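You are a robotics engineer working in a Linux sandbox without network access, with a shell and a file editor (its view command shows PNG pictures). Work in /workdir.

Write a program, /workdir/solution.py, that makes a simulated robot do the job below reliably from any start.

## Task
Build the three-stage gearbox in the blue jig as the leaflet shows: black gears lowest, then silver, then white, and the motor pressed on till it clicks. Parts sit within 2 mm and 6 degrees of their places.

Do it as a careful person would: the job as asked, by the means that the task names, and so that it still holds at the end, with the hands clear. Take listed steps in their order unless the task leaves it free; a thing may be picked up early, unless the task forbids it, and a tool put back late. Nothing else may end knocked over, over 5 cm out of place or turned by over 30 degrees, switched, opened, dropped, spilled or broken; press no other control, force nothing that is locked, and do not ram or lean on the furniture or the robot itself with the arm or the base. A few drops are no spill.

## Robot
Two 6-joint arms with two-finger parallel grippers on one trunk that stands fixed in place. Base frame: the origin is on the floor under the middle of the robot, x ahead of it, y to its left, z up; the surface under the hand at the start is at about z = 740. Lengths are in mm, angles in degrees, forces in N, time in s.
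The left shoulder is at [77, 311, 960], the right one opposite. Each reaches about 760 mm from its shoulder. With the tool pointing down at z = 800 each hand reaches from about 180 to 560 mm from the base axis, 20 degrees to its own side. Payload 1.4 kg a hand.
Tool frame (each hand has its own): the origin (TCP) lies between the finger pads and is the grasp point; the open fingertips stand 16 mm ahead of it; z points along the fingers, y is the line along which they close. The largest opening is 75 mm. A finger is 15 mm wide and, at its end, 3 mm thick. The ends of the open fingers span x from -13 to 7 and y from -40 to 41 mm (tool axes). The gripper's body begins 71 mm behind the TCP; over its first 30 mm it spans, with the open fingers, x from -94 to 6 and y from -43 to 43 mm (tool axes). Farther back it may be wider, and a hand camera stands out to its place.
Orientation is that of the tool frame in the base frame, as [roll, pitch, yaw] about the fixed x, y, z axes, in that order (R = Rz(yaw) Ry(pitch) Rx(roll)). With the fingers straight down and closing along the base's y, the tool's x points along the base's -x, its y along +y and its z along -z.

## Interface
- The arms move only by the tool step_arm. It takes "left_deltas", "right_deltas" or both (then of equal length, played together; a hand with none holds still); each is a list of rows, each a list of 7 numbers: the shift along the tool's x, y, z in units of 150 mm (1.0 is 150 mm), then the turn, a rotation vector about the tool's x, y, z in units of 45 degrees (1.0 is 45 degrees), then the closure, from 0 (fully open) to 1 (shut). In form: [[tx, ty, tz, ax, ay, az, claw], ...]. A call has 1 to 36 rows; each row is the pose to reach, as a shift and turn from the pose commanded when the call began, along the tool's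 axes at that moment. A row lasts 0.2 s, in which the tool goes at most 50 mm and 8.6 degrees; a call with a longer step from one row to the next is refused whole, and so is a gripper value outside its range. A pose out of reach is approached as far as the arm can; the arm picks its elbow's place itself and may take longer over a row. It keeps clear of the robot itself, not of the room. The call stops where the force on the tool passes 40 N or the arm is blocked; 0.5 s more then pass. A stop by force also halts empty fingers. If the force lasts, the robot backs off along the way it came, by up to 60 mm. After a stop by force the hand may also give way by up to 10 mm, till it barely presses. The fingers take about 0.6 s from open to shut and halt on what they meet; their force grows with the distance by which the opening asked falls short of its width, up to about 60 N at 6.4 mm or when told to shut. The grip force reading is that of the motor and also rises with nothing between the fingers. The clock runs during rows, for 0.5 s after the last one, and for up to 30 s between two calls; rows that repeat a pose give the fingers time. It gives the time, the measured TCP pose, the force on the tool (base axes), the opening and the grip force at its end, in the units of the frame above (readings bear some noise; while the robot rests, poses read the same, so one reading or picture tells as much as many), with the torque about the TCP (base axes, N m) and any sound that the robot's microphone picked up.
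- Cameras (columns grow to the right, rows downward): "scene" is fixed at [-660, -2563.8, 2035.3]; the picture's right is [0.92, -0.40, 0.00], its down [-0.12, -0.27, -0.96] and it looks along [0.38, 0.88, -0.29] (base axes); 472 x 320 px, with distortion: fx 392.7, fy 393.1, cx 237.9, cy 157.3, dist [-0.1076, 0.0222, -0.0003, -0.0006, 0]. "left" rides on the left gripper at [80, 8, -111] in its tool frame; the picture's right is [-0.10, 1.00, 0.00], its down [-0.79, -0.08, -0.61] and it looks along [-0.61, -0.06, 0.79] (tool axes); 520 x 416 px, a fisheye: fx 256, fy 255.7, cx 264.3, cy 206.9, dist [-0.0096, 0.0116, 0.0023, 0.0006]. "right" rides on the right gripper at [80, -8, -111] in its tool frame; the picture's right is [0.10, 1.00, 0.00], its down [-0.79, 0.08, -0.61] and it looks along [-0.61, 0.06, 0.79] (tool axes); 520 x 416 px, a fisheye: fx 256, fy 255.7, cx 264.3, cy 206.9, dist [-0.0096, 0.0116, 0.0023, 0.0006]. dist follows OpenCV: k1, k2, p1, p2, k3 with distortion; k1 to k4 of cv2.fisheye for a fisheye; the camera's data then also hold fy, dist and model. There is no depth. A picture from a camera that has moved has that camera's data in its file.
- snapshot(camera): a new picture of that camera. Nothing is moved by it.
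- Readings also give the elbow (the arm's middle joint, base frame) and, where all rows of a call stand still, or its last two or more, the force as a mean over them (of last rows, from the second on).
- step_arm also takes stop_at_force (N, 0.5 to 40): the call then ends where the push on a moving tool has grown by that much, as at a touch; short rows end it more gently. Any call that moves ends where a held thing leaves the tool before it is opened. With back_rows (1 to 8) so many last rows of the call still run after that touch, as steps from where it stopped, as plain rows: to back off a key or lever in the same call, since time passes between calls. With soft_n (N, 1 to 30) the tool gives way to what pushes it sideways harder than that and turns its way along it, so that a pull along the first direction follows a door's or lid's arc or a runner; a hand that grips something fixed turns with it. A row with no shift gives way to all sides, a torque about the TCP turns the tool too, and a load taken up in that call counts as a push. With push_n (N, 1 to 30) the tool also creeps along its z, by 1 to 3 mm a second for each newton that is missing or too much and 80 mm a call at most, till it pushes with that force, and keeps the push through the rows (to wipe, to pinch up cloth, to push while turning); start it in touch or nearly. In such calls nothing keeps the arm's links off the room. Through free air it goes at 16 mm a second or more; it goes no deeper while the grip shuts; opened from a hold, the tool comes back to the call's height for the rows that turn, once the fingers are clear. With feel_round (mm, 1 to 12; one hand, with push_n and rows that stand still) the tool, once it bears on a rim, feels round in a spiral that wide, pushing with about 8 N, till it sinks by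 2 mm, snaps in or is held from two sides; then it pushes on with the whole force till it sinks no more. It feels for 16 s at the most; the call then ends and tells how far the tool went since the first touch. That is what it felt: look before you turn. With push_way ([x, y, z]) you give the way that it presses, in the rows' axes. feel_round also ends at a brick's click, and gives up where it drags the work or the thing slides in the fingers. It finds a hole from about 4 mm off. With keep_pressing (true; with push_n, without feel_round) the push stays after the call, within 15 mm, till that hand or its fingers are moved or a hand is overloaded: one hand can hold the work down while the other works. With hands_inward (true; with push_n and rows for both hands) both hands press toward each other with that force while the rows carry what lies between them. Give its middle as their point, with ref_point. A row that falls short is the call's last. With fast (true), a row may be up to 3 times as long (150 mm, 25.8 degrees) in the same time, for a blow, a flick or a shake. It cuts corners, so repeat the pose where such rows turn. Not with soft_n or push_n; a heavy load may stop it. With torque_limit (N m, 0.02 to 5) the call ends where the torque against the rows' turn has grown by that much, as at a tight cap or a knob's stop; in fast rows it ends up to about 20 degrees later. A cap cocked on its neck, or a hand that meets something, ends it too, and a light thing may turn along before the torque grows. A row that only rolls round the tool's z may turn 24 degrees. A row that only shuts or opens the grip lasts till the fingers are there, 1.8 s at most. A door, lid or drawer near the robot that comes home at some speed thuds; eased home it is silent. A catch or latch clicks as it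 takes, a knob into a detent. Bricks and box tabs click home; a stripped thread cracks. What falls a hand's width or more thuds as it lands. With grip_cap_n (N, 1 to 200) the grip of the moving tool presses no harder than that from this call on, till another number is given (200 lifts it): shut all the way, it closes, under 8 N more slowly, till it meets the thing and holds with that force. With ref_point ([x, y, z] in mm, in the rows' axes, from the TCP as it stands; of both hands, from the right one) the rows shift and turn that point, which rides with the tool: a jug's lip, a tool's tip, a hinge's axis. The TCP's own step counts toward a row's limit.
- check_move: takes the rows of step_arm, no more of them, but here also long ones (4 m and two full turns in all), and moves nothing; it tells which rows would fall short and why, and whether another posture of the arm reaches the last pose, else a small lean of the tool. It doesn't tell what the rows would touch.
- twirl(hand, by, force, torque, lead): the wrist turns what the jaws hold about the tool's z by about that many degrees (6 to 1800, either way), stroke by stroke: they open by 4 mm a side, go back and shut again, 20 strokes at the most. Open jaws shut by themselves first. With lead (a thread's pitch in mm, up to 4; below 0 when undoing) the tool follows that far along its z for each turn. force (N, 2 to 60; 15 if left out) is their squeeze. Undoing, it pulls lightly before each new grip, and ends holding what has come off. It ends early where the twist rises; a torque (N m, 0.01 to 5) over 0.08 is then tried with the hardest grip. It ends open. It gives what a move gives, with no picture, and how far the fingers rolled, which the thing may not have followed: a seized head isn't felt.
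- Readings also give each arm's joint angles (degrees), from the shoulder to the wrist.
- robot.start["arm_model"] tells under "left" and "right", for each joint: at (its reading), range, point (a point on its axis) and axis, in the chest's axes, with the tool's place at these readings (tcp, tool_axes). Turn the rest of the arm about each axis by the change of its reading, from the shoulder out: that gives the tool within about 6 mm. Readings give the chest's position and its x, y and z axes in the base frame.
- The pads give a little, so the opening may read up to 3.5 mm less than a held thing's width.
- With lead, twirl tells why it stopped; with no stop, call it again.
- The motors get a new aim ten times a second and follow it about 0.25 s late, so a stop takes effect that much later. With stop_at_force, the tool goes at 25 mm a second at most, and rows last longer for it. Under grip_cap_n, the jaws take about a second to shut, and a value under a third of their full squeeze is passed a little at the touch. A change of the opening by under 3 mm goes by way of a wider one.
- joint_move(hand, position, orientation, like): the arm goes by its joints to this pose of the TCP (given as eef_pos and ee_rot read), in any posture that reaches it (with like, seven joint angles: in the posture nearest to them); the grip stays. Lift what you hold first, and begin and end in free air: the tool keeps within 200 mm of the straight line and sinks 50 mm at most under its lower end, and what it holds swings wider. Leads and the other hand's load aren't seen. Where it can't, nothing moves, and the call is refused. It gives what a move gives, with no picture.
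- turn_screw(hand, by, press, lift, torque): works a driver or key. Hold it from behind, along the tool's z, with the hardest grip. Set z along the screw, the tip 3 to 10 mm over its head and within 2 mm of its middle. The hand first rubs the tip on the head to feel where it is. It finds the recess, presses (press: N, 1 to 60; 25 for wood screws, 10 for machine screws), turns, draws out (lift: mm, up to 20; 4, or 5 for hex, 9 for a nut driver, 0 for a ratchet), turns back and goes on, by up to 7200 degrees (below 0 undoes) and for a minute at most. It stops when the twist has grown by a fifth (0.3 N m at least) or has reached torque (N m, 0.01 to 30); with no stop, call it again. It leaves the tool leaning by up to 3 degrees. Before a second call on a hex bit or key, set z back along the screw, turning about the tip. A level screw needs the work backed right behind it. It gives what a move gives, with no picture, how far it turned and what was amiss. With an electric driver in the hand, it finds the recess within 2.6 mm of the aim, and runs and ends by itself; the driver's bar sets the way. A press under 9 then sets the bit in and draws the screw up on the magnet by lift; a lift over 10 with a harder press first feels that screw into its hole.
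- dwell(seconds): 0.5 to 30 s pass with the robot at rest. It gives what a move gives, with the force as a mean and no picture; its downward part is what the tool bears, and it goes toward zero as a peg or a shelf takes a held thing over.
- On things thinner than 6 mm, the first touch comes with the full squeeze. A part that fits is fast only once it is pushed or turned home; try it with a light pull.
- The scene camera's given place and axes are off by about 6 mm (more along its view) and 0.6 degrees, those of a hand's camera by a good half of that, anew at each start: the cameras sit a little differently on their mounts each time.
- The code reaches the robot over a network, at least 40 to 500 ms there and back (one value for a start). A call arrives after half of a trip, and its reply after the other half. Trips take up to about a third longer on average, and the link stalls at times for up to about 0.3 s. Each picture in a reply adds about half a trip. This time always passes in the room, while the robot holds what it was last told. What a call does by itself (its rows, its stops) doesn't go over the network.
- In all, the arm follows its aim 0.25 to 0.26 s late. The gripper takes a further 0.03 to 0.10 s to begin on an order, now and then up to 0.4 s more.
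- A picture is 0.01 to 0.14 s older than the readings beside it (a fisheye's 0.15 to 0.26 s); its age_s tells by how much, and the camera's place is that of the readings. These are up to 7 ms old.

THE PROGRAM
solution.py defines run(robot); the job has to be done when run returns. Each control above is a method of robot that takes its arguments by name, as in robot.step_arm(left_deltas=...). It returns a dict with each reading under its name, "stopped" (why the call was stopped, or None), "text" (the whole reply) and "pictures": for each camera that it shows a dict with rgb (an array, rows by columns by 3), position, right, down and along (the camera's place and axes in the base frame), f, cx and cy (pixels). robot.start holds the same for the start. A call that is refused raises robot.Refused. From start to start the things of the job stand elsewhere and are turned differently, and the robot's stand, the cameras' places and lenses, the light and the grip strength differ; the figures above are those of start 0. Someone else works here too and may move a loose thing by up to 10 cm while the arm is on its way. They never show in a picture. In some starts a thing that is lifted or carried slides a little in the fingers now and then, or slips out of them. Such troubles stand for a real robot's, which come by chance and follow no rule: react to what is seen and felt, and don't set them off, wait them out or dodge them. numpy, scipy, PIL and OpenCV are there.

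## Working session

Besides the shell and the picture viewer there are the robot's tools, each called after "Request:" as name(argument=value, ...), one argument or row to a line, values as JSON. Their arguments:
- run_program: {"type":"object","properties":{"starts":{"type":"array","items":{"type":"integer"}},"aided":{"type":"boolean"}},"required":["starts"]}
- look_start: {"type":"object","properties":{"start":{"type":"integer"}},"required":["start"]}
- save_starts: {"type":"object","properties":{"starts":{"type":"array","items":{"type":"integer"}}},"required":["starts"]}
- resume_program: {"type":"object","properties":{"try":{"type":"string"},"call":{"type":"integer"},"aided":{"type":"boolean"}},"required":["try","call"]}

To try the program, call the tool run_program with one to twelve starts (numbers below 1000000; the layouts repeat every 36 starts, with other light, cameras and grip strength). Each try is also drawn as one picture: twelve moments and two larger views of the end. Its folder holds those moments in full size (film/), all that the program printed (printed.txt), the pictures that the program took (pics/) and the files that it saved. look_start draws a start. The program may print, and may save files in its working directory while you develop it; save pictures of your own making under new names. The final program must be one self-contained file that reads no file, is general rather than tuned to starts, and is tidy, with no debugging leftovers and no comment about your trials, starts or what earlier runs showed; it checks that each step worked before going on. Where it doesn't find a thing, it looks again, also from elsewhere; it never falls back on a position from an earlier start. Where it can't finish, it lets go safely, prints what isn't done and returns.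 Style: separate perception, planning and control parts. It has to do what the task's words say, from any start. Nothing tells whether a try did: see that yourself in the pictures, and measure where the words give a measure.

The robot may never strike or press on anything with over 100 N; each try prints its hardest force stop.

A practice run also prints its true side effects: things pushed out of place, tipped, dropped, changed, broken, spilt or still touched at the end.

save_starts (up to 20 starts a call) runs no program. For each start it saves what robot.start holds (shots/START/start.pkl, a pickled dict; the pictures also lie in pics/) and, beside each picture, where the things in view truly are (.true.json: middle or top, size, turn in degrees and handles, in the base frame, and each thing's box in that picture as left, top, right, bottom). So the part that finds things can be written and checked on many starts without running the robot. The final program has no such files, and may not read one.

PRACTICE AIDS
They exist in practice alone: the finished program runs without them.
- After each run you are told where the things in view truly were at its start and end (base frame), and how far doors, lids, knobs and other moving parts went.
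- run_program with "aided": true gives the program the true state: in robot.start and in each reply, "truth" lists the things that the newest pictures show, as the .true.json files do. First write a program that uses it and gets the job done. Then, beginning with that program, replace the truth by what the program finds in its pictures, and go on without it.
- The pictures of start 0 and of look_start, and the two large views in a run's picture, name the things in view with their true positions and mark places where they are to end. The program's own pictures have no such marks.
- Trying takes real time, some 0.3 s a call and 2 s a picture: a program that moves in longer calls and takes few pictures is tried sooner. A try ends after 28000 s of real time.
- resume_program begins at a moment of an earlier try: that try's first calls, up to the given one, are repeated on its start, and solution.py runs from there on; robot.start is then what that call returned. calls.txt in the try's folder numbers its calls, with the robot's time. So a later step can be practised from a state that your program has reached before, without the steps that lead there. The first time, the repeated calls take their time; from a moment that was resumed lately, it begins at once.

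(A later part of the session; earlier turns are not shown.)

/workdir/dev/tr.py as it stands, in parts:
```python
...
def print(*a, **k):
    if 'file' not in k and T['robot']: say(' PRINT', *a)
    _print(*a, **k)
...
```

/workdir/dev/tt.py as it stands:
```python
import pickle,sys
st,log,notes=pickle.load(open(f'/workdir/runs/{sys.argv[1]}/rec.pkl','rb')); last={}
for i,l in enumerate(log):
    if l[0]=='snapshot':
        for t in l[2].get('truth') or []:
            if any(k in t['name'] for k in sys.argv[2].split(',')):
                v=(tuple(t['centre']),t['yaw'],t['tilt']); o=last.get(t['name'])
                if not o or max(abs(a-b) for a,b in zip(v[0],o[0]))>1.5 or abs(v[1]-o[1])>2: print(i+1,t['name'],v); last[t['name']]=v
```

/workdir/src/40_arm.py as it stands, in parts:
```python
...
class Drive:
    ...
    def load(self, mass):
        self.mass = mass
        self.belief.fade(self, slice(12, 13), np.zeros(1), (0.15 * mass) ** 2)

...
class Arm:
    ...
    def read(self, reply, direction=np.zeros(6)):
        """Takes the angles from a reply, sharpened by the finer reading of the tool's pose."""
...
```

```bash
cd /workdir/dev; cat > s3.py <<'E'
"""per planet step: in-hand error, disc true pose before/after"""
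import re,sys,glob,numpy as np
num=lambda s:np.array([float(x) for x in re.findall(r'-?\d+\.?\d*',s)])
for run in sorted(glob.glob('/workdir/runs/%s_start*'%sys.argv[1])):
    txt=open(run+'/trace.txt').read()
    for blk in txt.split('== STEP')[1:]:
        head=blk.split('\n')[0]
        if 'planet' not in head.split('clock')[0]: continue
        L=blk.split('\n')
        disc=[l for l in L if re.search(r'see (hover|has_gone_home) (carrier|spindle)',l) and 'TRUE' in l]
        held=[l for l in L if 'held planet' in l and 'TRUE' in l]
        if not disc or not held: continue
        def tr(l): t=num(l.split('TRUE')[1]); return t[0],t[1],(t[3]+90+60)%120-60
        b=[l for l in disc if 'hover' in l]; a=[l for l in disc if 'gone' in l]
        if not a or not b: continue
        b,a=np.array(tr(b[0])),np.array(tr(a[-1]))
        h=held[-1]; est=num(re.findall(r'\[[^\]]*\]',h)[1]); t=num(h.split('TRUE')[1])
        tips=[num(l.split('tips')[1])[0] for l in L if 'take planet' in l]
        dips=[l for l in L[max(i for i,l in enumerate(L) if ' hover 9.5' in l):] if ' dip ' in l or 'press' in l]
        zs=[-num(re.findall(r'\[[^\]]*\]',l)[0])[2] for l in dips if '[' in l]
        st=[l for l in L if 'settle' in l][-1]; e=num(re.findall(r'\[[^\]]*\]',st)[1])
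        q=num([l for l in L if ' hover 9.5' in l][-1].split('q')[1])
        print(run[-2:],head.split()[0].rjust(2),'err',np.round(est[:3]-t[:3],1),'tips',tips[-1:],'z',np.round(zs,1),'end e',np.round([e[0],e[1],3-e[2]],1),'yaw',b[2],'->',a[2],'d',(a-b)[:2],'J6',q[5])
E
python3 s3.py 031
```

```text
73  4 err [-0.7 -1.6  1.5] tips [np.float64(-0.4)] z [4.6 1. ] end e [1.1 0.2 1.4] yaw -2.0 -> -3.0 d [-1. -1.] J6 2.0
73  5 err [ 1.1 -1.3  0.6] tips [np.float64(0.2)] z [3.9] end e [ 0.4 -0.   4.3] yaw -3.0 -> -2.0 d [0. 1.] J6 21.0
73  6 err [-0.8 -1.4  0.6] tips [np.float64(-0.0)] z [8.7 0.6] end e [1.2 0.6 2.4] yaw -2.0 -> -1.0 d [1. 0.] J6 4.0
73  9 err [ 0.  -2.3  1.4] tips [np.float64(-0.0)] z [2.9] end e [ 0.2 -0.2  3.1] yaw 6.0 -> 2.0 d [-1. -1.] J6 4.0
73 10 err [ 0.5 -2.   1.7] tips [np.float64(-0.0)] z [2.5] end e [-0.4  0.1  2.6] yaw 2.0 -> 2.0 d [0. 0.] J6 12.0
73 11 err [ 0.7 -1.3  1.3] tips [np.float64(-0.4)] z [3.6] end e [0.6 0.1 3.8] yaw 2.0 -> 0.0 d [ 0. -1.] J6 12.0
73 14 err [ 1.1 -1.2 -0.1] tips [np.float64(0.3)] z [5.9 2.7] end e [ 0.1 -0.2  2.9] yaw -2.0 -> -4.0 d [-1. -1.] J6 4.0
73 15 err [ 1.2 -0.9  0.6] tips [np.float64(0.0)] z [4.7 2. ] end e [-0.3 -0.4  2. ] yaw -4.0 -> -1.0 d [ 0. -2.] J6 17.0
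73 16 err [ 1.8 -0.5  0.6] tips [np.float64(-0.2)] z [5.  1.1] end e [0.4 0.  1.3] yaw -1.0 -> -6.0 d [-2.  0.] J6 -14.0
74  4 err [ 1.2 -1.1  0.2] tips [np.float64(0.1)] z [5.1 1.5] end e [0.7 0.2 1.7] yaw -2.0 -> -4.0 d [-1. -1.] J6 5.0
74  5 err [ 1.1 -0.7  0.9] tips [np.float64(-0.5)] z [4.6 0.5] end e [ 0.2 -0.7  1.4] yaw -4.0 -> -1.0 d [0. 0.] J6 2.0
74  6 err [ 0.7 -1.2  0.6] tips [np.float64(-0.2)] z [3.4] end e [0.2 0.2 3.4] yaw -1.0 -> 1.0 d [1. 0.] J6 -12.0
74  9 err [ 0.3 -1.5  0.7] tips [np.float64(0.1)] z [5.3 0.5] end e [-0.3 -0.2  1. ] yaw 1.0 -> 0.0 d [2. 1.] J6 6.0
74 10 err [ 0.4 -2.4  0.7] tips [np.float64(-0.0)] z [3.] end e [ 0.3 -1.2  4. ] yaw 0.0 -> -2.0 d [0. 1.] J6 -0.0
74 11 err [ 1.  -1.7  0.4] tips [np.float64(0.2)] z [5.2 0.5] end e [0.7 0.6 0.8] yaw -2.0 -> -1.0 d [-1. -2.] J6 -2.0
74 14 err [ 1.9 -1.   0.4] tips [np.float64(0.1)] z [7.6 0.4] end e [-1.  -0.4  0.8] yaw 1.0 -> 1.0 d [0. 1.] J6 6.0
74 15 err [ 1.8 -0.6  0.4] tips [np.float64(0.2)] z [7.  0.4] end e [-0.  -0.1  1. ] yaw 1.0 -> 2.0 d [ 0. -1.] J6 4.0
74 16 err [ 1.8 -0.4 -0.1] tips [np.float64(-0.3)] z [7.2 0.1] end e [1.1 0.4 0.8] yaw 2.0 -> -9.0 d [-2. -1.] J6 -14.0
77  4 err [-2.5 -1.6  1.7] tips [np.float64(-0.4)] z [1.9] end e [ 1.1 -0.2  2.2] yaw -1.0 -> 1.0 d [0. 1.] J6 3.0
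77  5 err [-1.7 -1.2  1.2] tips [np.float64(-0.1)] z [8.2 0.6] end e [0.4 0.3 1.5] yaw 1.0 -> -2.0 d [ 0. -1.] J6 3.0
77  6 err [-1.1 -0.7  1.8] tips [np.float64(-0.0)] z [5.1 0.7] end e [-0.3 -0.2  1.5] yaw -2.0 -> 0.0 d [1. 0.] J6 -4.0
77  9 err [-2.1 -1.4  0.7] tips [np.float64(0.0)] z [5.2 1. ] end e [ 0.7 -0.   1.6] yaw -3.0 -> -5.0 d [-1.  0.] J6 3.0
77 10 err [-1.5 -0.7  0.9] tips [np.float64(0.3)] z [6.2 2.5] end e [-0.   0.7  3. ] yaw -5.0 -> -2.0 d [ 0. -1.] J6 1.0
83  4 err [ 1.7 -1.8  0.1] tips [np.float64(-0.0)] z [5.2 1. ] end e [-0.2 -0.2  1. ] yaw 1.0 -> 1.0 d [0. 0.] J6 0.0
83  5 err [ 1.1 -1.5  0. ] tips [np.float64(-0.0)] z [2.3] end e [0.6 0.2 2.8] yaw 1.0 -> 2.0 d [0. 1.] J6 3.0
83  6 err [ 1.4 -1.1 -0.2] tips [np.float64(0.1)] z [3.] end e [0.4 0.4 3.1] yaw 2.0 -> 2.0 d [-1. -1.] J6 8.0
83  9 err [ 1.5 -1.6  0.1] tips [np.float64(0.1)] z [ 6.8 -0.4] end e [ 0.2 -0.   0.2] yaw 0.0 -> -1.0 d [-2.  0.] J6 -1.0
83 10 err [ 1.2 -1.2  0.6] tips [np.float64(-0.1)] z [4.2] end e [0.6 0.3 4.5] yaw -1.0 -> 0.0 d [ 0. -1.] J6 20.0
83 11 err [0.7 0.4 1.7] tips [np.float64(4.3)] z [1.9] end e [ 0.6 -0.1  3.6] yaw 0.0 -> 1.0 d [1. 0.] J6 3.0
83 14 err [ 2.2 -0.6 -0.3] tips [np.float64(0.2)] z [ 7.6 -0.1] end e [0.2 0.2 0.3] yaw 0.0 -> -3.0 d [-3. -1.] J6 -0.0
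83 15 err [ 1.5 -1.5  0.1] tips [np.float64(-0.1)] z [4.1] end e [-0.3 -0.4  4.5] yaw -3.0 -> -3.0 d [ 0. -1.] J6 3.0
83 16 err [ 2.2 -1.   0.2] tips [np.float64(0.0)] z [4.9 0.4] end e [0.6 0.2 0.8] yaw -3.0 -> -3.0 d [0. 0.] J6 3.0
88  4 err [ 0.7 -2.2 -0.2] tips [np.float64(-0.2)] z [2.8] end e [-0.1 -0.2  3.5] yaw 0.0 -> 1.0 d [-2.  0.] J6 -2.0
88  5 err [ 0.2 -2.2  0.3] tips [np.float64(0.2)] z [8.4 1. ] end e [-0.4  0.3  1.6] yaw 1.0 -> -1.0 d [1. 0.] J6 2.0
88  6 err [-0.2 -1.7  0.8] tips [np.float64(-0.1)] z [4.9 0.7] end e [-0.2 -0.3  1.6] yaw -1.0 -> 0.0 d [1. 0.] J6 7.0
88  9 err [-0.3 -1.8  0.5] tips [np.float64(-0.2)] z [5.1 2.5] end e [0. 0. 3.] yaw 5.0 -> 1.0 d [ 3. -2.] J6 -2.0
88 10 err [ 0.4 -1.6  0.6] tips [np.float64(-0.1)] z [4.3 1. ] end e [0.  0.2 5.2] yaw 1.0 -> 1.0 d [-1.  1.] J6 -4.0
88 11 err [ 0.8 -1.7 -0.2] tips [np.float64(-0.1)] z [3.2] end e [0.8 0.1 3.4] yaw 1.0 -> -1.0 d [0. 0.] J6 12.0
88 14 err [ 0.7 -1.9  0.7] tips [np.float64(-0.1)] z [ 7.6 -0.1] end e [-0.5 -0.3  0.6] yaw 1.0 -> 1.0 d [-1.  0.] J6 -2.0
88 15 err [ 1.5 -2.3 -0.4] tips [np.float64(0.1)] z [6.9 5.7 3.8] end e [0.2 0.1 4.4] yaw 1.0 -> 3.0 d [-1.  0.] J6 -2.0
88 16 err [-0.3 -3.1  1.6] tips [np.float64(-0.2)] z [8.8 1. ] end e [0.7 0.5 1.4] yaw 3.0 -> 3.0 d [1. 1.] J6 -1.0
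90  4 err [-1.3 -1.3  0.7] tips [np.float64(-0.3)] z [7. 1.] end e [0.6 0.3 1.6] yaw 0.0 -> -1.0 d [ 0. -1.] J6 4.0
90  5 err [-1.6 -1.2  1.1] tips [np.float64(-0.4)] z [5.2 0.5] end e [-0.2  0.2  1.8] yaw -1.0 -> -2.0 d [0. 1.] J6 -3.0
90  6 err [-1.3 -1.1  0.7] tips [np.float64(0.1)] z [ 7.2 -0.3] end e [0.7 0.4 0.6] yaw -2.0 -> -3.0 d [ 0. -1.] J6 6.0
90  9 err [-1.6 -1.   0.9] tips [np.float64(-0.2)] z [4.6 0.7] end e [-0.  -0.5  1.8] yaw 1.0 -> 3.0 d [1. 0.] J6 4.0
90 10 err [-1.4 -0.6  0.4] tips [np.float64(-0.2)] z [1.] end e [-1.8 -0.7  1.7] yaw 3.0 -> -1.0 d [1. 1.] J6 2.0
90 11 err [-1.2 -0.7  1.5] tips [np.float64(-0.1)] z [4.2] end e [ 0.7 -0.2  4.5] yaw -1.0 -> -2.0 d [-1.  0.] J6 5.0
90 14 err [-1.8 -1.7  1.5] tips [np.float64(-0.3)] z [2.5] end e [0.4 0.1 2.8] yaw -1.0 -> -1.0 d [-1.  1.] J6 4.0
90 15 err [-1.9 -1.1  1.2] tips [np.float64(-0.0)] z [5.7 1.1] end e [-0.4  0.   1.4] yaw -1.0 -> 2.0 d [ 2. -1.] J6 5.0
90 16 err [-1.  -1.2  1.4] tips [np.float64(-0.2)] z [3.8] end e [-0.  -0.2  4.5] yaw 2.0 -> -4.0 d [-1.  1.] J6 6.0
94  4 err [ 2.3 -0.3  0.5] tips [np.float64(0.1)] z [5.6 2.7] end e [-0.3  0.2  2.6] yaw -1.0 -> -2.0 d [1. 0.] J6 -1.0
94  5 err [ 1.7 -0.4  0. ] tips [np.float64(0.2)] z [4.3] end e [ 0.3 -0.2  4.2] yaw -2.0 -> 0.0 d [ 0. -1.] J6 -6.0
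94  6 err [ 0.5 -1.8  0.6] tips [np.float64(-0.1)] z [3.3] end e [0.6 0.5 3.3] yaw 0.0 -> 2.0 d [0. 0.] J6 -2.0
94  9 err [ 1.  -1.1  0. ] tips [np.float64(0.1)] z [ 7.9 -0.1] end e [-0.3  0.2  0.9] yaw 1.0 -> 1.0 d [ 1. -2.] J6 -1.0
94 10 err [ 0.7 -1.3  0.8] tips [np.float64(-0.2)] z [5.7 2.8] end e [0.5 0.2 3.4] yaw 1.0 -> 0.0 d [0. 1.] J6 -1.0
94 11 err [ 1.6 -1.2  0.1] tips [np.float64(0.0)] z [5.7 1.6] end e [0.2 0.1 2. ] yaw 0.0 -> 0.0 d [0. 0.] J6 -0.0
94 14 err [ 1.2 -1.4  1.2] tips [np.float64(-0.1)] z [6.9 1.5] end e [-0.1 -0.2  2.4] yaw 0.0 -> -2.0 d [1. 0.] J6 -3.0
94 15 err [ 1.6 -1.5 -0.1] tips [np.float64(0.1)] z [9.5 0.3] end e [0.2 0.2 1.2] yaw -2.0 -> 1.0 d [-1. -2.] J6 1.0
94 16 err [ 0.4 -1.5  1.7] tips [np.float64(0.2)] z [8.3 0.5] end e [ 0.6 -0.1  1.1] yaw 1.0 -> 0.0 d [0. 2.] J6 -2.0
```

```bash
cd /workdir/dev; awk '/== STEP 11/,0' ../runs/031_start77/trace.txt | cut -c1-190 | head -75
```

```text
 423 == STEP 11 silver planet 3 clock 900 cpu 46 []
 423   plan planet 0.29 [ 770.3 -328.1  740. ] yaw 0.0 tilt 0.0 right pitch 57 cost 104.3  RAKE
 426      see inspect planet 0.81/0  [ 769.5 -324.9  740. ] yaw 0.0 tilt 0.0 TRUE si [775.0, -329.0] z740 yaw -119 tilt 0
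 426   plan planet 0.18 [ 769.5 -324.9  740. ] yaw 0.0 tilt 0.0 right pitch 51 cost 33.3 RELAY [380.  80. 740.] yaw 50.0 tilt 0.0 
 428      settle 1.48 in 0 [ 1.87  1.06  3.65  0.06 -0.34  0.1 ] [ 1.87  1.06  3.65  0.06 -0.34  0.1 ]
 431      see pick planet 0.97/8  [ 772.4 -326.6  739.9] yaw 0.0 tilt 0.0 TRUE si [775.0, -329.0] z740 yaw -119 tilt 0
 433      settle 0.77 in 1 [-14.81  -0.09 -29.48   0.25   4.64   0.05] [-1.94 -0.18 -6.59  0.6   1.37 -0.41]
 434     dip 20.6 -> 18.4 [ 763.67 -326.87  753.02] lack 0.07
 435     dip 7.0 -> 14.9 [ 759.65 -325.96  738.14] lack 0.07
 436     dip 7.0 -> -5.2 [ 766.27 -326.63  743.35] lack 0.07
 436     floor -10.7
 441      settle 0.80 in 4 [ -67.36    3.55 -111.41    0.75   15.4    -0.06] [ 0.59  0.51  0.42  0.83  1.12 -1.12]
 442     dip 7.6 -> 5.7  lack 0.19
 447      settle 1.09 in 4 [ -59.74    4.25 -102.49    0.82   13.96    0.33] [ 2.08 -0.11  8.4  -0.32  1.15  0.44]
 448     dip -0.5 -> -2.3  lack 0.34
 449     grip 8.5 -> 9.4 [ 768.54 -327.19  757.09]
 450     grip 29.0 -> 29.5 [ 772.57 -327.49  763.32]
 450  PRINT The silver planet 3 is tried again: the fingers did not close on it.
 450  RECOVER {'regrip': True} False
 451     grip 29.0 -> 29.5 [ 773.71 -327.18  763.62]
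 452   STOP [-3.6  95.89 -7.49 33.36 -4.62 -1.13]  | 
 452  PRINT The silver planet 3 is tried again: a move fell short.
 452  RECOVER {'regrip': True} False
 453     grip 29.0 -> 29.5 [ 773.86 -327.18  763.92]
 457   plan planet 0.24 [ 780.4 -327.9  740. ] yaw 0.0 tilt 0.0 right pitch 57 cost 106.0  RAKE
 460      see inspect planet 0.82/2  [ 777.2 -329.1  740. ] yaw 0.1 tilt 0.0 TRUE si [776.0, -329.0] z740 yaw -120 tilt 0
 460   plan planet 0.25 [ 777.2 -329.1  740. ] yaw 0.1 tilt 0.0 right pitch 57 cost 105.2  RAKE
 462     grip 0.0 -> 0.0 [ 784.9  -333.87  841.87]
 467      settle 5.58 in 4 [-13.21   1.02 -41.6   -0.19   1.89  -0.18] [-10.55   0.95 -34.1    0.64   1.27  -1.07]
 468     dip 51.8 -> 26.3 [ 782.25 -332.94  778.9 ] lack 0.34
 471     grip 75.0 -> 74.3 [ 783.29 -333.46  839.76]
 474   plan planet 0.13 [ 779.8 -329.1  740. ] yaw 0.0 tilt 0.0 right pitch 57 cost 105.8  RAKE
 477      see inspect planet 0.76/1  [ 776.5 -326.9  740. ] yaw 0.1 tilt 0.0 TRUE si [776.0, -329.0] z740 yaw -120 tilt 0
 477   plan planet 0.23 [ 776.5 -326.9  740. ] yaw 0.1 tilt 0.0 right pitch 57 cost 105.1  RAKE
 479     grip 0.0 -> 0.0 [ 792.53 -333.8   855.11]
 484      settle 8.64 in 4 [-16.82   2.78 -34.57  -0.05   2.82  -0.19] [-13.03   1.7  -31.55  -0.46   2.04  -1.53]
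 485     dip 49.1 -> 24.6 [ 785.39 -331.54  777.87] lack 0.34
 488     grip 75.0 -> 74.8 [ 789.66 -333.    837.82]
 491   plan planet 0.26 [ 777.6 -328.8  740. ] yaw 0.0 tilt 0.0 right pitch 57 cost 105.2  RAKE
 494      see inspect planet 0.76/1  [ 776.1 -327.3  740. ] yaw 0.1 tilt 0.0 TRUE si [776.0, -329.0] z740 yaw -120 tilt 0
 494   plan planet 0.25 [ 776.1 -327.3  740. ] yaw 0.1 tilt 0.0 right pitch 57 cost 105.0  RAKE
 496     grip 0.0 -> 0.0 [ 791.66 -334.31  853.83]
 501      settle 7.28 in 4 [-12.9    2.88 -29.56  -0.22   1.6   -0.19] [-11.21   0.97 -27.83  -0.53   1.41  -1.58]
 502     dip 45.4 -> 22.9 [ 783.45 -331.15  775.84] lack 0.34
 505     grip 75.0 -> 75.3 [ 786.47 -333.02  838.56]
 508   plan planet 0.25 [ 777.  -329.3  740. ] yaw 0.0 tilt 0.0 right pitch 57 cost 105.1  RAKE
 511      see inspect planet 0.79/1  [ 776.2 -328.4  740. ] yaw 0.0 tilt 0.0 TRUE si [776.0, -329.0] z740 yaw -120 tilt 0
 511   plan planet 0.20 [ 776.2 -328.4  740. ] yaw 0.0 tilt 0.0 right pitch 57 cost 105.0  RAKE
 513     grip 0.0 -> 0.0 [ 789.96 -334.13  844.93]
 518      settle 5.63 in 4 [-12.52   3.14 -25.77  -0.06   1.51  -0.14] [ -9.09   0.73 -22.63  -0.78   0.67  -0.98]
 519     dip 40.2 -> 19.8 [ 782.93 -332.57  773.79] lack 0.34
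 522     grip 75.0 -> 74.9 [ 787.36 -334.55  832.68]
 525   plan planet 0.19 [ 777.7 -328.8  740. ] yaw 0.0 tilt 0.0 right pitch 57 cost 105.2  RAKE
 528      see inspect planet 0.77/1  [ 775.8 -327.5  740. ] yaw 0.1 tilt 0.0 TRUE si [776.0, -329.0] z740 yaw -120 tilt 0
 528   plan planet 0.19 [ 775.8 -327.5  740. ] yaw 0.1 tilt 0.0 right pitch 57 cost 105.0  RAKE
 530     grip 0.0 -> 0.1 [ 789.22 -331.5   844.  ]
 535      settle 5.24 in 4 [-11.22   2.16 -27.81   0.01   1.9   -0.11] [ -8.99  -0.29 -24.99   0.14   1.36  -1.33]
 536     dip 42.6 -> 23.9 [ 780.67 -329.51  772.84] lack 0.34
 539     grip 75.0 -> 75.1 [ 781.56 -332.51  830.45]
 542   plan planet 0.27 [ 774.8 -328.6  740. ] yaw 0.0 tilt 0.0 right pitch 57 cost 104.8  RAKE
 545      see inspect planet 0.84/2  [ 775.8 -327.3  740. ] yaw 0.0 tilt 0.0 TRUE si [776.0, -329.0] z740 yaw -120 tilt 0
 545   plan planet 0.11 [ 775.8 -327.3  740. ] yaw 0.0 tilt 0.0 right pitch 57 cost 104.9  RAKE
 547     grip 0.0 -> 0.1 [ 788.02 -332.33  846.57]
 552      settle 4.41 in 4 [-10.73   1.28 -25.03  -0.02   1.75  -0.28] [ -7.57  -0.1  -21.67  -0.07   0.98  -1.48]
 553     dip 39.3 -> 21.1 [ 780.5  -329.01  772.36] lack 0.34
 556     grip 75.0 -> 75.1 [ 778.73 -331.39  829.51]
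 559   plan planet 0.20 [ 774.6 -330.2  740. ] yaw 0.0 tilt 0.0 right pitch 57 cost 104.7  RAKE
 562      see inspect planet 0.80/1  [ 776.1 -328.6  740. ] yaw 0.0 tilt 0.0 TRUE si [776.0, -329.0] z740 yaw -120 tilt 0
 562   plan planet 0.27 [ 776.1 -328.6  740. ] yaw 0.0 tilt 0.0 right pitch 57 cost 105.0  RAKE
 564     grip 0.0 -> 0.0 [ 790.3  -334.73  853.21]
 569      settle 3.66 in 4 [-11.62   0.39 -21.51  -0.35   1.2   -0.47] [ -5.75  -0.47 -15.9    0.45  -0.4   -1.89]
 570     dip 33.6 -> 16.2 [ 780.35 -331.79  770.83] lack 0.34
 573     grip 75.0 -> 74.5 [ 786.46 -333.1   831.59]
 576   plan planet 0.23 [ 777.1 -328.9  740. ] yaw 0.0 tilt 0.0 right pitch 57 cost 105.1  RAKE
 579      see inspect planet 0.71/1  [ 776.1 -327.5  740. ] yaw 0.1 tilt 0.0 TRUE si [776.0, -329.0] z740 yaw -120 tilt 0
```

```bash
cd /workdir/dev; cat ../src/12_chain.py; cat p3.py; cat lib.py | head -40
```

```text
class Chain:
    """One arm's kinematics, from the robot's own description of it.

    The six angles are the swing, the upper arm's lean from the vertical, the bend of the elbow,
    the wrist's pitch and yaw, and the tool's roll; they mean the same for both arms.
    """
    JOINTS = [0, 1, 3, 4, 5, 6]
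    AXES = 'zyyyxz'

    def __init__(self, model, chest):
        points = np.array(model['point'])[self.JOINTS] + chest
        axes = np.array(model['axis'])[self.JOINTS]
        tool = shift(*(model['tcp'] + chest))
        tool[:3, :3] = np.array(model['tool_axes']).T
        wrist = points[5] + tool[:3, 2] * ((points[4] - points[5]) @ tool[:3, 2])
        self.base = np.r_[points[0, :2], points[1, 2]]
        self.shoulder = length(points[1] - self.base)
        self.upper, self.fore = length(points[2:4] - points[1:3])
        self.link = length(np.cross(wrist - points[3], axes[3]))
        self.offset = tool[:3, :3].T @ (tool[:3, 3] - wrist)
        self.links = [shift(*self.base), shift(x=self.shoulder), shift(z=self.upper),
                      shift(z=self.fore), shift(z=self.link), np.eye(4)]
        angles = self.solve(tool)
        self.sign = np.sign((self.axes(angles)[0] * axes).sum(1))
        self.zero = np.array(model['at'])[self.JOINTS] - self.sign * angles
        ends = self.sign * (np.array(model['range'])[self.JOINTS].T - self.zero)
        self.low, self.high = ends.min(0), ends.max(0)

    def angles(self, reading):
        return self.sign * (np.array(reading)[self.JOINTS] - self.zero)

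    def frames(self, q):
        """The poses of the six links and of the tool, for one or many sets of angles."""
        out = [np.eye(4)]
        for j, (link, axis) in enumerate(zip(self.links, self.AXES)):
            out.append(out[-1] @ link @ turn(axis, np.asarray(q)[..., j]))
        return out[1:] + [out[-1] @ shift(*self.offset)]

    def tool(self, q):
        return self.frames(q)[-1]

    def axes(self, q):
        """The direction of each joint's axis, and a point on it."""
        frames = self.frames(q)[:6]
        return (np.array([f[:3, 'xyz'.index(a)] for f, a in zip(frames, self.AXES)]),
                np.array([f[:3, 3] for f in frames]))

    def jacobian(self, q, point):
        """The twist about a point for one degree of each joint."""
        axes, origins = self.axes(q)
        return np.vstack([np.cross(axes, point - origins).T * RAD, axes.T])

    def solve(self, tool):
        """The angles for tool pose(s), elbow up. Out of reach the elbow's bend is negative."""
        wrist = tool[..., :3, 3] - tool[..., :3, :3] @ self.offset - self.base
        swing = heading(wrist)
        local = turn('z', -swing)[..., :3, :3] @ tool[..., :3, :3]
        pitch = np.arctan2(local[..., 0, 2], local[..., 2, 2]) % (2 * np.pi)
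        out = length(wrist[..., :2]) - self.shoulder - self.link * np.sin(pitch)
        up = wrist[..., 2] - self.link * np.cos(pitch)
        cosine = (out ** 2 + up ** 2 - self.upper ** 2 - self.fore ** 2) / (2 * self.upper * self.fore)
        bend = np.arccos(np.clip(cosine, -1, 1))
        lean = np.arctan2(out, up) - np.arctan2(self.fore * np.sin(bend), self.upper + self.fore * np.cos(bend))
        yaw = -np.arcsin(np.clip(local[..., 1, 2], -1, 1))
        roll = np.arctan2(local[..., 1, 0], local[..., 1, 1])
        bend_or_lack = bend - np.sqrt(2 * np.maximum(cosine - 1, 0))
        return np.stack([swing * RAD, lean, bend_or_lack, pitch - lean - bend, yaw, roll], -1) / RAD

    def within(self, q):
        """The nearest angles that keep well away from all limits."""
        return np.clip(q, np.maximum(self.low, (-180, -180, 6, -180, -180, -180)) + 8, self.high - 8)

    def margin(self, q):
        """How far the angles are from the nearest limit, a straight elbow counted as one."""
        return np.minimum(np.minimum(q - self.low, self.high - q).min(-1), q[..., 2] - 4)
"""planner harness on cached benches: p3.py [tilt]"""
from lib import *
cv2.setNumThreads(1)
BN=pickle.load(open('/workdir/dev/benches.pkl','rb'))
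SEATZ={COVER:22,BEARING:51,SPINDLE:13,PLANET:64,RINGS[0]:56,CARRIER:64.5,RINGS[1]:74,RINGS[2]:89,MOTOR:95}
def bench(r):
    things,corners,st=BN[r]; b=Bench(); b.table.corners=corners; arms=[Arm(FakeStart(st),n,b.belief) for n in('right','left')]
    for k,T,sh in things: b.add(Thing(KINDS[k],T,shade=sh),[1]*6)
    return b,Planner(b,arms)
def goal(b,kind): return b.things[0].pose@shift(z=SEATZ[kind]+{SPINDLE:3,CARRIER:3.5,BEARING:1.5}.get(kind,0))@turn('z',-90*(kind.period==120))
def desc(P,b,t):
    try: p=P.plan(t,goal(b,t.kind),np.zeros(2),0,False); return '%s:%s%.0f/%.0f%s'%(t.kind.name[:2],p.arm.name[0],180-tilt_of(p.grasp),p.cost,'^' if p.stroke is not None else '' if p.relay is None else '*' if tilt_of(p.relay)<5 else '**')
    except Setback as e: return t.kind.name[:2]+':FAIL'
def go(r):
    b,P=bench(r); out=[]; t0=time.time()
    if sys.argv[1:]==['tilt']:
        for kind,tilt in((SPINDLE,69),(CARRIER,31),(COVER,62),(MOTOR,25)):
            t=next(t for t in b.things if t.kind is kind); keep=t.place; rs=np.random.RandomState(len(r)+int(r[9:]))
            for way in rs.uniform(0,360,2):
                att=turn('z',way)@turn('y',tilt); t.place=shift(*keep[:2,3],b.floor(keep[:3,3])-apply(att,kind.shape.rims)[:,2].min())@att; out.append(desc(P,b,t))
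            t.place=keep
    else: out=[d for d in [desc(P,b,t) for t in b.loose_parts()] if 'FAIL' in d or int(d.strip('*^').split('/')[1])>20]
    print(r[9:],'%.0fs'%(time.time()-t0),' '.join(out),flush=True)
if __name__=='__main__':
    from multiprocessing import Pool
    with Pool(2) as P: P.map(go,RUNS,1)
import os; os.environ['OMP_NUM_THREADS']=os.environ['OPENBLAS_NUM_THREADS']='1'
import sys,glob,pickle,time,json; sys.path.insert(0,'/workdir/dev')
for _f in sorted(glob.glob('/workdir/src/*.py')): exec(compile(open(_f).read(),_f,'exec'))
from plot import grid,plot
np.set_printoptions(precision=2,suppress=True,linewidth=200)
def mkpic(data,sen,play,opening):
    p=Picture(data,sen,opening); p.q=data['q']; p.play=play; p.place(); return p
def load(run,start=None):
    st,log,notes=pickle.load(open(f'/workdir/runs/{run}/rec.pkl','rb'))
    st0=load_start(start) if start else st; arms={n:Arm(FakeStart(st0),n,Belief()) for n in('right','left')}; last=dict(left=st,right=st)
    for l in log:
        if isinstance(l[2],dict):
            for n in arms:
                if n+'_eef_pos' in l[2]: last[n]=l[2]
            for n,p in (l[2].get('pictures') or {}).items():
                p['rgb']=cv2.imdecode(p['rgb'],1)
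                if n in arms: arms[n].read(last[n]); p['q']=arms[n].q
    return st,log,notes
def bgr(p,gamma=.75): return np.ascontiguousarray((255*(np.asarray(p)[...,::-1]/255.)**gamma).astype(np.uint8))
class FakeStart:
    def __init__(s,st): s.start=st
def setup(run):
    st,log,notes=load(run); B=Belief(); arms={n:Arm(FakeStart(st),n,B) for n in('right','left')}
    pics=[]
    for n in notes:
        rep=log[n[2]][2]; p=mkpic(rep['pictures'][n[1]],arms[n[1]].sensor,n[3],n[4]); p.tag=n[0]; p.name=n[1]; p.truth=rep.get('truth'); pics.append(p)
    return B,arms,pics
def draw(p,things,sc=3,half=75,gamma=.75,text='',others=None,c=None):
    uv=np.vstack([visible_edges(p,t,[o for o in (others or things) if o is not t])[0] for t in things])
    if c is None: c=p.project(apply(things[0].pose,things[0].kind.shape.middle))
    c=np.clip(np.array(c).astype(int),half,[520-half,416-half]); x0,y0=c-half
    im=cv2.resize(bgr(p.rgb[y0:y0+2*half,x0:x0+2*half],gamma),None,fx=sc,fy=sc,interpolation=cv2.INTER_CUBIC)
    for u in ((uv-[x0,y0]+.5)*sc-.5): cv2.circle(im,(int(round(u[0])),int(round(u[1]))),1 if sc>2.5 else 0,(0,0,255),-1)
    im=np.ascontiguousarray(im[::-1,::-1]); cv2.putText(im,text,(3,16),0,.5,(0,255,255),1); return im
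RUNS=['011_start0','011_start1','011_start5']+[f'012_start{s}' for s in(2,3,4,7,10,14,16,17,18,20,22)]
def ready(run):
    B,arms,pics=setup(run); vals,J=pickle.load(open('/workdir/dev/calibs.pkl','rb'))[run]
    for n,a in arms.items(): a.sensor.values[:]=vals[n]
    for p in pics: p.place()
    return B,arms,pics,J
```

```bash
cd /workdir/dev; python3 tt.py 031_start89 "spindle,gear cover" | head -24; head -40 ../runs/031_start89/trace.txt | cut -c1-200; sed -n 60,135p ../src/21_belief.py
```

```text
4 gear cover ((605.0, 273.0, 762.0), 108.0, 62)
4 output spindle ((669.0, 320.0, 770.0), -165.0, 0)
88 output spindle ((619.0, 333.0, 770.0), -46.0, 180)
96 gear cover ((600.0, 284.0, 762.0), 110.0, 62)
96 output spindle ((634.0, 348.0, 769.0), -46.0, 141)
113 gear cover ((586.0, 269.0, 763.0), 102.0, 17)
128 gear cover ((471.0, 48.0, 819.0), 90.0, 1)
132 gear cover ((479.0, 49.0, 799.0), 90.0, 1)
145 gear cover ((475.0, 50.0, 782.0), 90.0, 0)
  73 jig [477.1  48.  740. ] yaw 89.7 tilt 0.0
  73 == STEP 1 cover clock 141 cpu 10 []
  73   plan cover 0.16 [613.3 272.6 740. ] yaw 90.0 tilt 0.0 left pitch 22 cost 3.0  
  77      see inspect cover 0.69/0  [591.1 277.5 752.8] yaw -131.2 tilt 59.2 TRUE ge [605.0, 273.0] z720 yaw 108 tilt 62
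  77   plan cover 0.47 [591.1 277.5 752.8] yaw -131.2 tilt 59.2 left pitch 24 cost 100.0  RAKE
  79     grip 0.0 -> 0.1 [609.7  270.08 857.27]
  81      settle 1.45 in 1 [ 1.87 -0.38 -0.09  0.02 -0.39  0.07] [ 1.4  -0.03 -0.18  0.26 -0.32 -0.47]
  82     dip 18.2 -> 13.3 [606.78 269.58 815.56] lack 0.20
  85     grip 75.0 -> 74.9 [563.78 259.3  854.88]
  88   plan cover 0.55 [594.8 271.9 754.2] yaw 64.9 tilt 62.0 left pitch 27 cost 100.0  RAKE
  91      see inspect cover 0.84/12  [591.1 271.1 754.6] yaw 106.4 tilt 61.2 TRUE ge [605.0, 273.0] z721 yaw 108 tilt 62
  91   plan cover 0.47 [591.1 271.1 754.6] yaw 106.4 tilt 61.2 left pitch 49 cost 73.6 RELAY [ 363.3 -323.6  754.6] yaw 106.4 tilt 61.2 
  94      settle 0.67 in 1 [ 2.29  1.13 -0.39  0.29 -0.15  0.21] [-0.09  0.51 -1.33  0.1   0.49  0.12]
  96      see pick cover 0.28/12 BAD [591.1 271.1 754.6] yaw 106.4 tilt 61.2 TRUE ge [600.0, 284.0] z715 yaw 110 tilt 62
  96  PRINT The cover is tried again: it is not under the hand.
  96  RECOVER {'regrip': False} False
  97     grip 72.0 -> 71.7 [615.41 283.98 789.22]
 101   plan cover 0.83 [589.8 275.7 753.1] yaw 120.0 tilt 62.0 left pitch 24 cost 100.0  RAKE
 104      see inspect cover 0.79/0  [588.2 276.  754. ] yaw 120.7 tilt 61.2 TRUE ge [600.0, 284.0] z715 yaw 110 tilt 62
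 104   plan cover 0.81 [588.2 276.  754. ] yaw 120.7 tilt 61.2 left pitch 24 cost 100.0  RAKE
 105     grip 0.0 -> 0.0 [603.14 285.27 853.12]
 106      settle 0.83 in 0 [ 0.7  -0.37 -0.18  0.12 -0.17 -0.05] [ 0.7  -0.37 -0.18  0.12 -0.17 -0.05]
 107     dip 18.1 -> 13.0 [602.88 284.34 809.3 ] lack 0.20
 110     grip 75.0 -> 75.0 [563.85 259.77 849.85]
 113   plan cover 0.27 [595.7 267.8 740. ] yaw 105.0 tilt 0.0 left pitch 22 cost 1.3  
 116      see inspect cover 0.95/0  [582.2 270.1 747.2] yaw 101.8 tilt 16.1 TRUE ge [586.0, 269.0] z734 yaw 102 tilt 17
 116   plan cover 0.46 [582.2 270.1 747.2] yaw 101.8 tilt 16.1 left pitch 21 cost 6.3  
 117      settle 0.79 in 0 [-0.59 -0.06  0.62 -0.08  0.25  0.12] [-0.59 -0.06  0.62 -0.08  0.25  0.12]
 119      see pick cover 0.91/2  [581.8 270.1 746.8] yaw 101.8 tilt 16.1 TRUE ge [586.0, 269.0] z734 yaw 102 tilt 17
 120      settle 0.37 in 1 [-2.09  0.19 -2.21 -0.1   0.57  0.19] [-0.39  0.17 -1.89 -0.19  0.25  0.46]
 121     dip 9.8 -> 7.6  lack 0.28
 122      settle 0.73 in 0 [ 0.37 -0.05 -0.95 -0.04  0.02 -0.02] [ 0.37 -0.05 -0.95 -0.04  0.02 -0.02]
 123     dip 9.0 -> 9.5  lack 0.23
 124     grip 51.5 -> 56.9 [586.99 271.58 788.4 ]
 124     take cover tips 24.8
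 128      see insert jig 0.82/17 
 128      held cover 0.91/1 0.91  [ 0.6 -0.2 -0.2  0.2  0.1  0.2] [471.7  47.7 800.5] yaw 89.7 tilt 0.9 TRUE ge [471.0, 48.0] z799 yaw 90 tilt 1
 128    hover 14 [0. 0.] q [-31.  31.  87.  27.   1.  -1.]
 130      settle 0.77 in 1 [ 2.14 -0.57  1.18 -0.29 -0.3   0.14] [-0.22  0.72 -0.02 -0.13  0.33  0.11]
 132      see hover jig 0.80/8 
class Sensor:
    """Where an arm's tool and camera truly are, given the angles that its motors read.

    A joint's true angle differs by an offset, a gain, its sag under the hand's weight, the play
    of its gears and a small drift that changes as the arm moves. The arm's foot and the
    camera's mount are a little out of place too. The errors nearly cancel in the position of
    the tool in the middle of the work space, where the arm was calibrated.
    """
    FOOT, MOUNT, JOINTS, DRIFT = slice(0, 6), slice(6, 12), slice(12, 42), slice(36, 42)
    SPREAD = np.r_[[15] * 3, .3, .45, .01, 3, 2.5, 3.3, [.25] * 3, .35, .7, .5, 2.4, 1.5, 2.2, [.1] * 6,
                   .01, .1, .15, .35, .3, .3, [.04] * 6, .06, .05, .04, .08, .06, .1]
    HALF_PLAY = np.array([.17, .04, .02, .04, .06, .12])
    USUAL = np.r_[0, 0, 0, .15, -.9, np.zeros(8), .75, -.1, 1, np.zeros(9), .08, -.1, .35, .65, 0,
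                  -HALF_PLAY, np.zeros(6)]
    MID_POSTURE = np.array([0, 30, 70, 60, 0, 0])
    HAND_WEIGHT_AT = (-44, 0, -130)

    def __init__(self, chain, q, mount, belief):
        self.chain, self.mount, self.belief = chain, mount, belief
        self.values = self.USUAL.copy()
        self.mat_colour = 90 * np.array(MAT_COLOUR)
        self.q, self.play = q, np.zeros(6)
        belief.reset(self, np.diag(self.SPREAD ** 2))
        middle = shift(chain.base[0] + 320, chain.base[1], TABLE + 60) @ turn('y', 180)
        q = chain.solve(middle)
        belief.update(belief.rows((self, self.tool_jacobian(q, self.play, middle[:3, 3])[:3])),
                      (middle - self.tool(q, self.play))[:3, 3] + (0.3, 0.8, -1.5), np.diag([1.5, 2.5, 2.5]) ** 2)

    def correct(self, change):
        self.values += change

    def moved_to(self, q, play):
        travel = abs(q - self.q) + 3 * abs(play - self.play)
        keep = np.exp(-travel / 12 - length(travel) / 60)
        self.belief.fade(self, self.DRIFT, keep, self.SPREAD[self.DRIFT] ** 2)
        self.values[self.DRIFT] *= keep
        self.q, self.play = q, play

    def terms(self, q, play):
        """The change of each true angle with each of the joints' error values."""
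        lever = -self.chain.jacobian(q, apply(self.chain.tool(q), self.HAND_WEIGHT_AT))[2] / RAD / 100
        return np.hstack([np.diag(t) for t in (np.ones(6), (q - self.MID_POSTURE) / 50, lever, play, np.ones(6))])

    def foot(self):
        return nudged(shift(*self.chain.base), self.values[self.FOOT]) @ shift(*-self.chain.base)

    def true_mount(self):
        return nudged(self.mount, self.values[self.MOUNT])

    def true_angles(self, q, play=np.zeros(6)):
        return q + self.terms(q, play) @ self.values[self.JOINTS]

    def tool(self, q, play):
        return self.foot() @ self.chain.tool(self.true_angles(q, play))

    def present_tool(self):
        return self.tool(self.q, self.play)

    def solve(self, tool, play=np.zeros(6)):
        """The motor angles that bring the tool truly to a pose."""
        q = true = self.chain.solve(inverse(self.foot()) @ tool)
        for _ in range(2):
            q = true - self.terms(q, play) @ self.values[self.JOINTS]
        return q

    def tool_jacobian(self, q, play, point):
        """The tool's twist about a point with each error value."""
        terms, foot = self.terms(q, play), self.foot()
        joints = self.chain.jacobian(q + terms @ self.values[self.JOINTS], apply(inverse(foot), point))
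        return np.hstack([carried(point - apply(foot, self.chain.base)), np.zeros((6, 6)), turned(foot) @ joints @ terms])

    def camera_jacobian(self, picture, point):
        """The camera's twist about a point with each error value."""
        jacobian = self.tool_jacobian(picture.q, picture.play, point)
        jacobian[:, self.MOUNT] = carried(point - picture.eye) @ turned(picture.tool)
        return jacobian
```

```bash
cd /workdir/dev; cat > s4.py <<'E'
"""first jump of each uniquely identifiable loose thing, before it is near the jig"""
import pickle,sys,glob,numpy as np
for run in sorted(glob.glob('/workdir/runs/0[23]*_start*')):
    if run.split('/')[-1][:3] not in sys.argv[1:]: continue
    try: st,log,notes=pickle.load(open(run+'/rec.pkl','rb'))
    except Exception: continue
    known=[]; out=[]; n=0
    for i,l in enumerate(log):
        if l[0]!='snapshot' or not isinstance(l[2],dict): continue
        n+=1
        T=[t for t in l[2].get('truth') or []]
        for t in T:
            c=np.array(t['centre']); same=[k for k in known if k['name']==t['name']]
            cnt=3 if 'planet gear' in t['name'] else 2 if 'carrier' in t['name'] else 1
            if any(np.linalg.norm(c-k['c'])<12 and abs(k['tilt']-t['tilt'])<10 for k in same): continue
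            if len(same)<cnt: known.append(dict(name=t['name'],c=c,tilt=t['tilt'])); continue
            known.append(dict(name=t['name'],c=c,tilt=t['tilt']))
            if c[2]<775 and t['foot_top_z'][0]<750:
                k=min(same,key=lambda k:np.linalg.norm(c-k['c']))
                if np.linalg.norm(c-k['c'])<130: out.append('%d %s d%.0f z%.0f>%.0f t%.0f>%.0f'%(i,t['name'][:9],np.linalg.norm((c-k['c'])[:2]),k['c'][2],c[2],k['tilt'],t['tilt']))
    print(run.split('/')[-1],len(log),'; '.join(out[:5]))
E
python3 s4.py 025 026 027 028 029 030 031
```

```text
025_start0 586 151 output sp d31 z776>774 t0>32
025_start1 1225 68 gear cove d8 z786>759 t2>0; 566 silver ri d4 z772>750 t2>0; 863 silver ri d1 z772>750 t1>0
025_start14 171 111 output sp d32 z770>755 t0>69
025_start18 375 201 output sp d4 z801>770 t3>0; 362 black pla d32 z745>745 t0>0
025_start20 1027 363 silver ri d4 z772>750 t0>0
025_start3 885 751 white rin d123 z750>752 t0>4; 761 white rin d33 z752>750 t4>0; 847 white rin d53 z755>770 t3>100; 847 geared mo d78 z789>764 t3>100
025_start4 217 140 output sp d27 z770>755 t0>69; 154 output sp d9 z755>763 t69>95; 158 output sp d12 z755>755 t69>69
025_start7 617 
026_start0 464 
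026_start10 1040 
026_start11 997 255 black pla d2 z772>745 t7>0
026_start13 428 
026_start14 445 
026_start16 795 235 black pla d3 z769>745 t0>0; 263 black pla d1 z770>745 t0>0; 502 black pla d3 z776>745 t3>0; 692 black pla d4 z772>745 t1>0
026_start17 1155 100 gear cove d9 z787>762 t59>62; 613 black pla d59 z745>745 t0>0
026_start18 1002 189 output sp d7 z799>770 t2>0; 266 black pla d4 z767>745 t1>0; 578 planet ca d4 z779>752 t3>0
026_start2 1264 244 black pla d77 z745>745 t0>0; 974 white rin d0 z767>750 t1>0; 1036 white rin d3 z769>750 t2>0
026_start22 437 
026_start5 1070 173 planet ca d57 z752>752 t0>0; 427 planet ca d5 z781>752 t1>0; 629 silver pl d12 z745>745 t0>0; 652 silver pl d1 z769>745 t1>0
026_start9 462 
027_start37 847 97 gear cove d8 z788>759 t0>0; 552 white rin d3 z776>750 t0>0; 586 geared mo d67 z784>772 t0>102
027_start38 646 256 black pla d6 z765>745 t1>0
027_start41 470 
027_start47 713 485 silver pl d3 z765>745 t0>0
027_start52 1301 
027_start53 916 110 gear cove d9 z788>762 t60>61; 143 gear cove d3 z782>759 t2>0; 371 black pla d4 z770>745 t1>0; 614 white pla d71 z749>749 t0>0
027_start54 1158 185 output sp d6 z802>770 t2>0; 310 black pla d3 z764>745 t1>0
027_start58 296 
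028_start74 198 89 output sp d31 z770>755 t0>69; 89 black pla d104 z745>745 t0>0; 153 black pla d31 z745>745 t0>180; 173 silver pl d59 z745>745 t0>0
028_start79 177 89 black pla d27 z745>745 t0>0; 108 black pla d21 z745>745 t0>0; 108 silver pl d72 z745>745 t0>0; 140 white pla d6 z766>745 t2>0
029_start75 139 
029_start80 152 
030_start75 242 77 black pla d78 z749>745 t0>0; 206 silver pl d32 z745>748 t0>90; 232 white pla d64 z745>745 t0>180
030_start80 232 104 planet ca d62 z758>758 t0>0; 170 black pla d32 z748>748 t90>90
031_start73 671 94 gear cove d5 z787>759 t1>0; 624 white rin d2 z774>750 t2>0
031_start74 695 315 black pla d1 z767>745 t1>0
031_start77 897 321 planet ca d4 z780>752 t0>0
031_start83 1209 785 silver ri d16 z750>750 t0>0
031_start88 687 
031_start89 793 87 output sp d52 z770>770 t0>180; 95 gear cove d12 z762>762 t62>62; 95 output sp d21 z770>769 t180>141; 112 gear cove d19 z762>763 t62>17
031_start90 816 179 output sp d8 z800>770 t2>0; 294 black pla d4 z767>745 t1>0; 708 white pla d2 z769>745 t2>0
031_start94 696 
```

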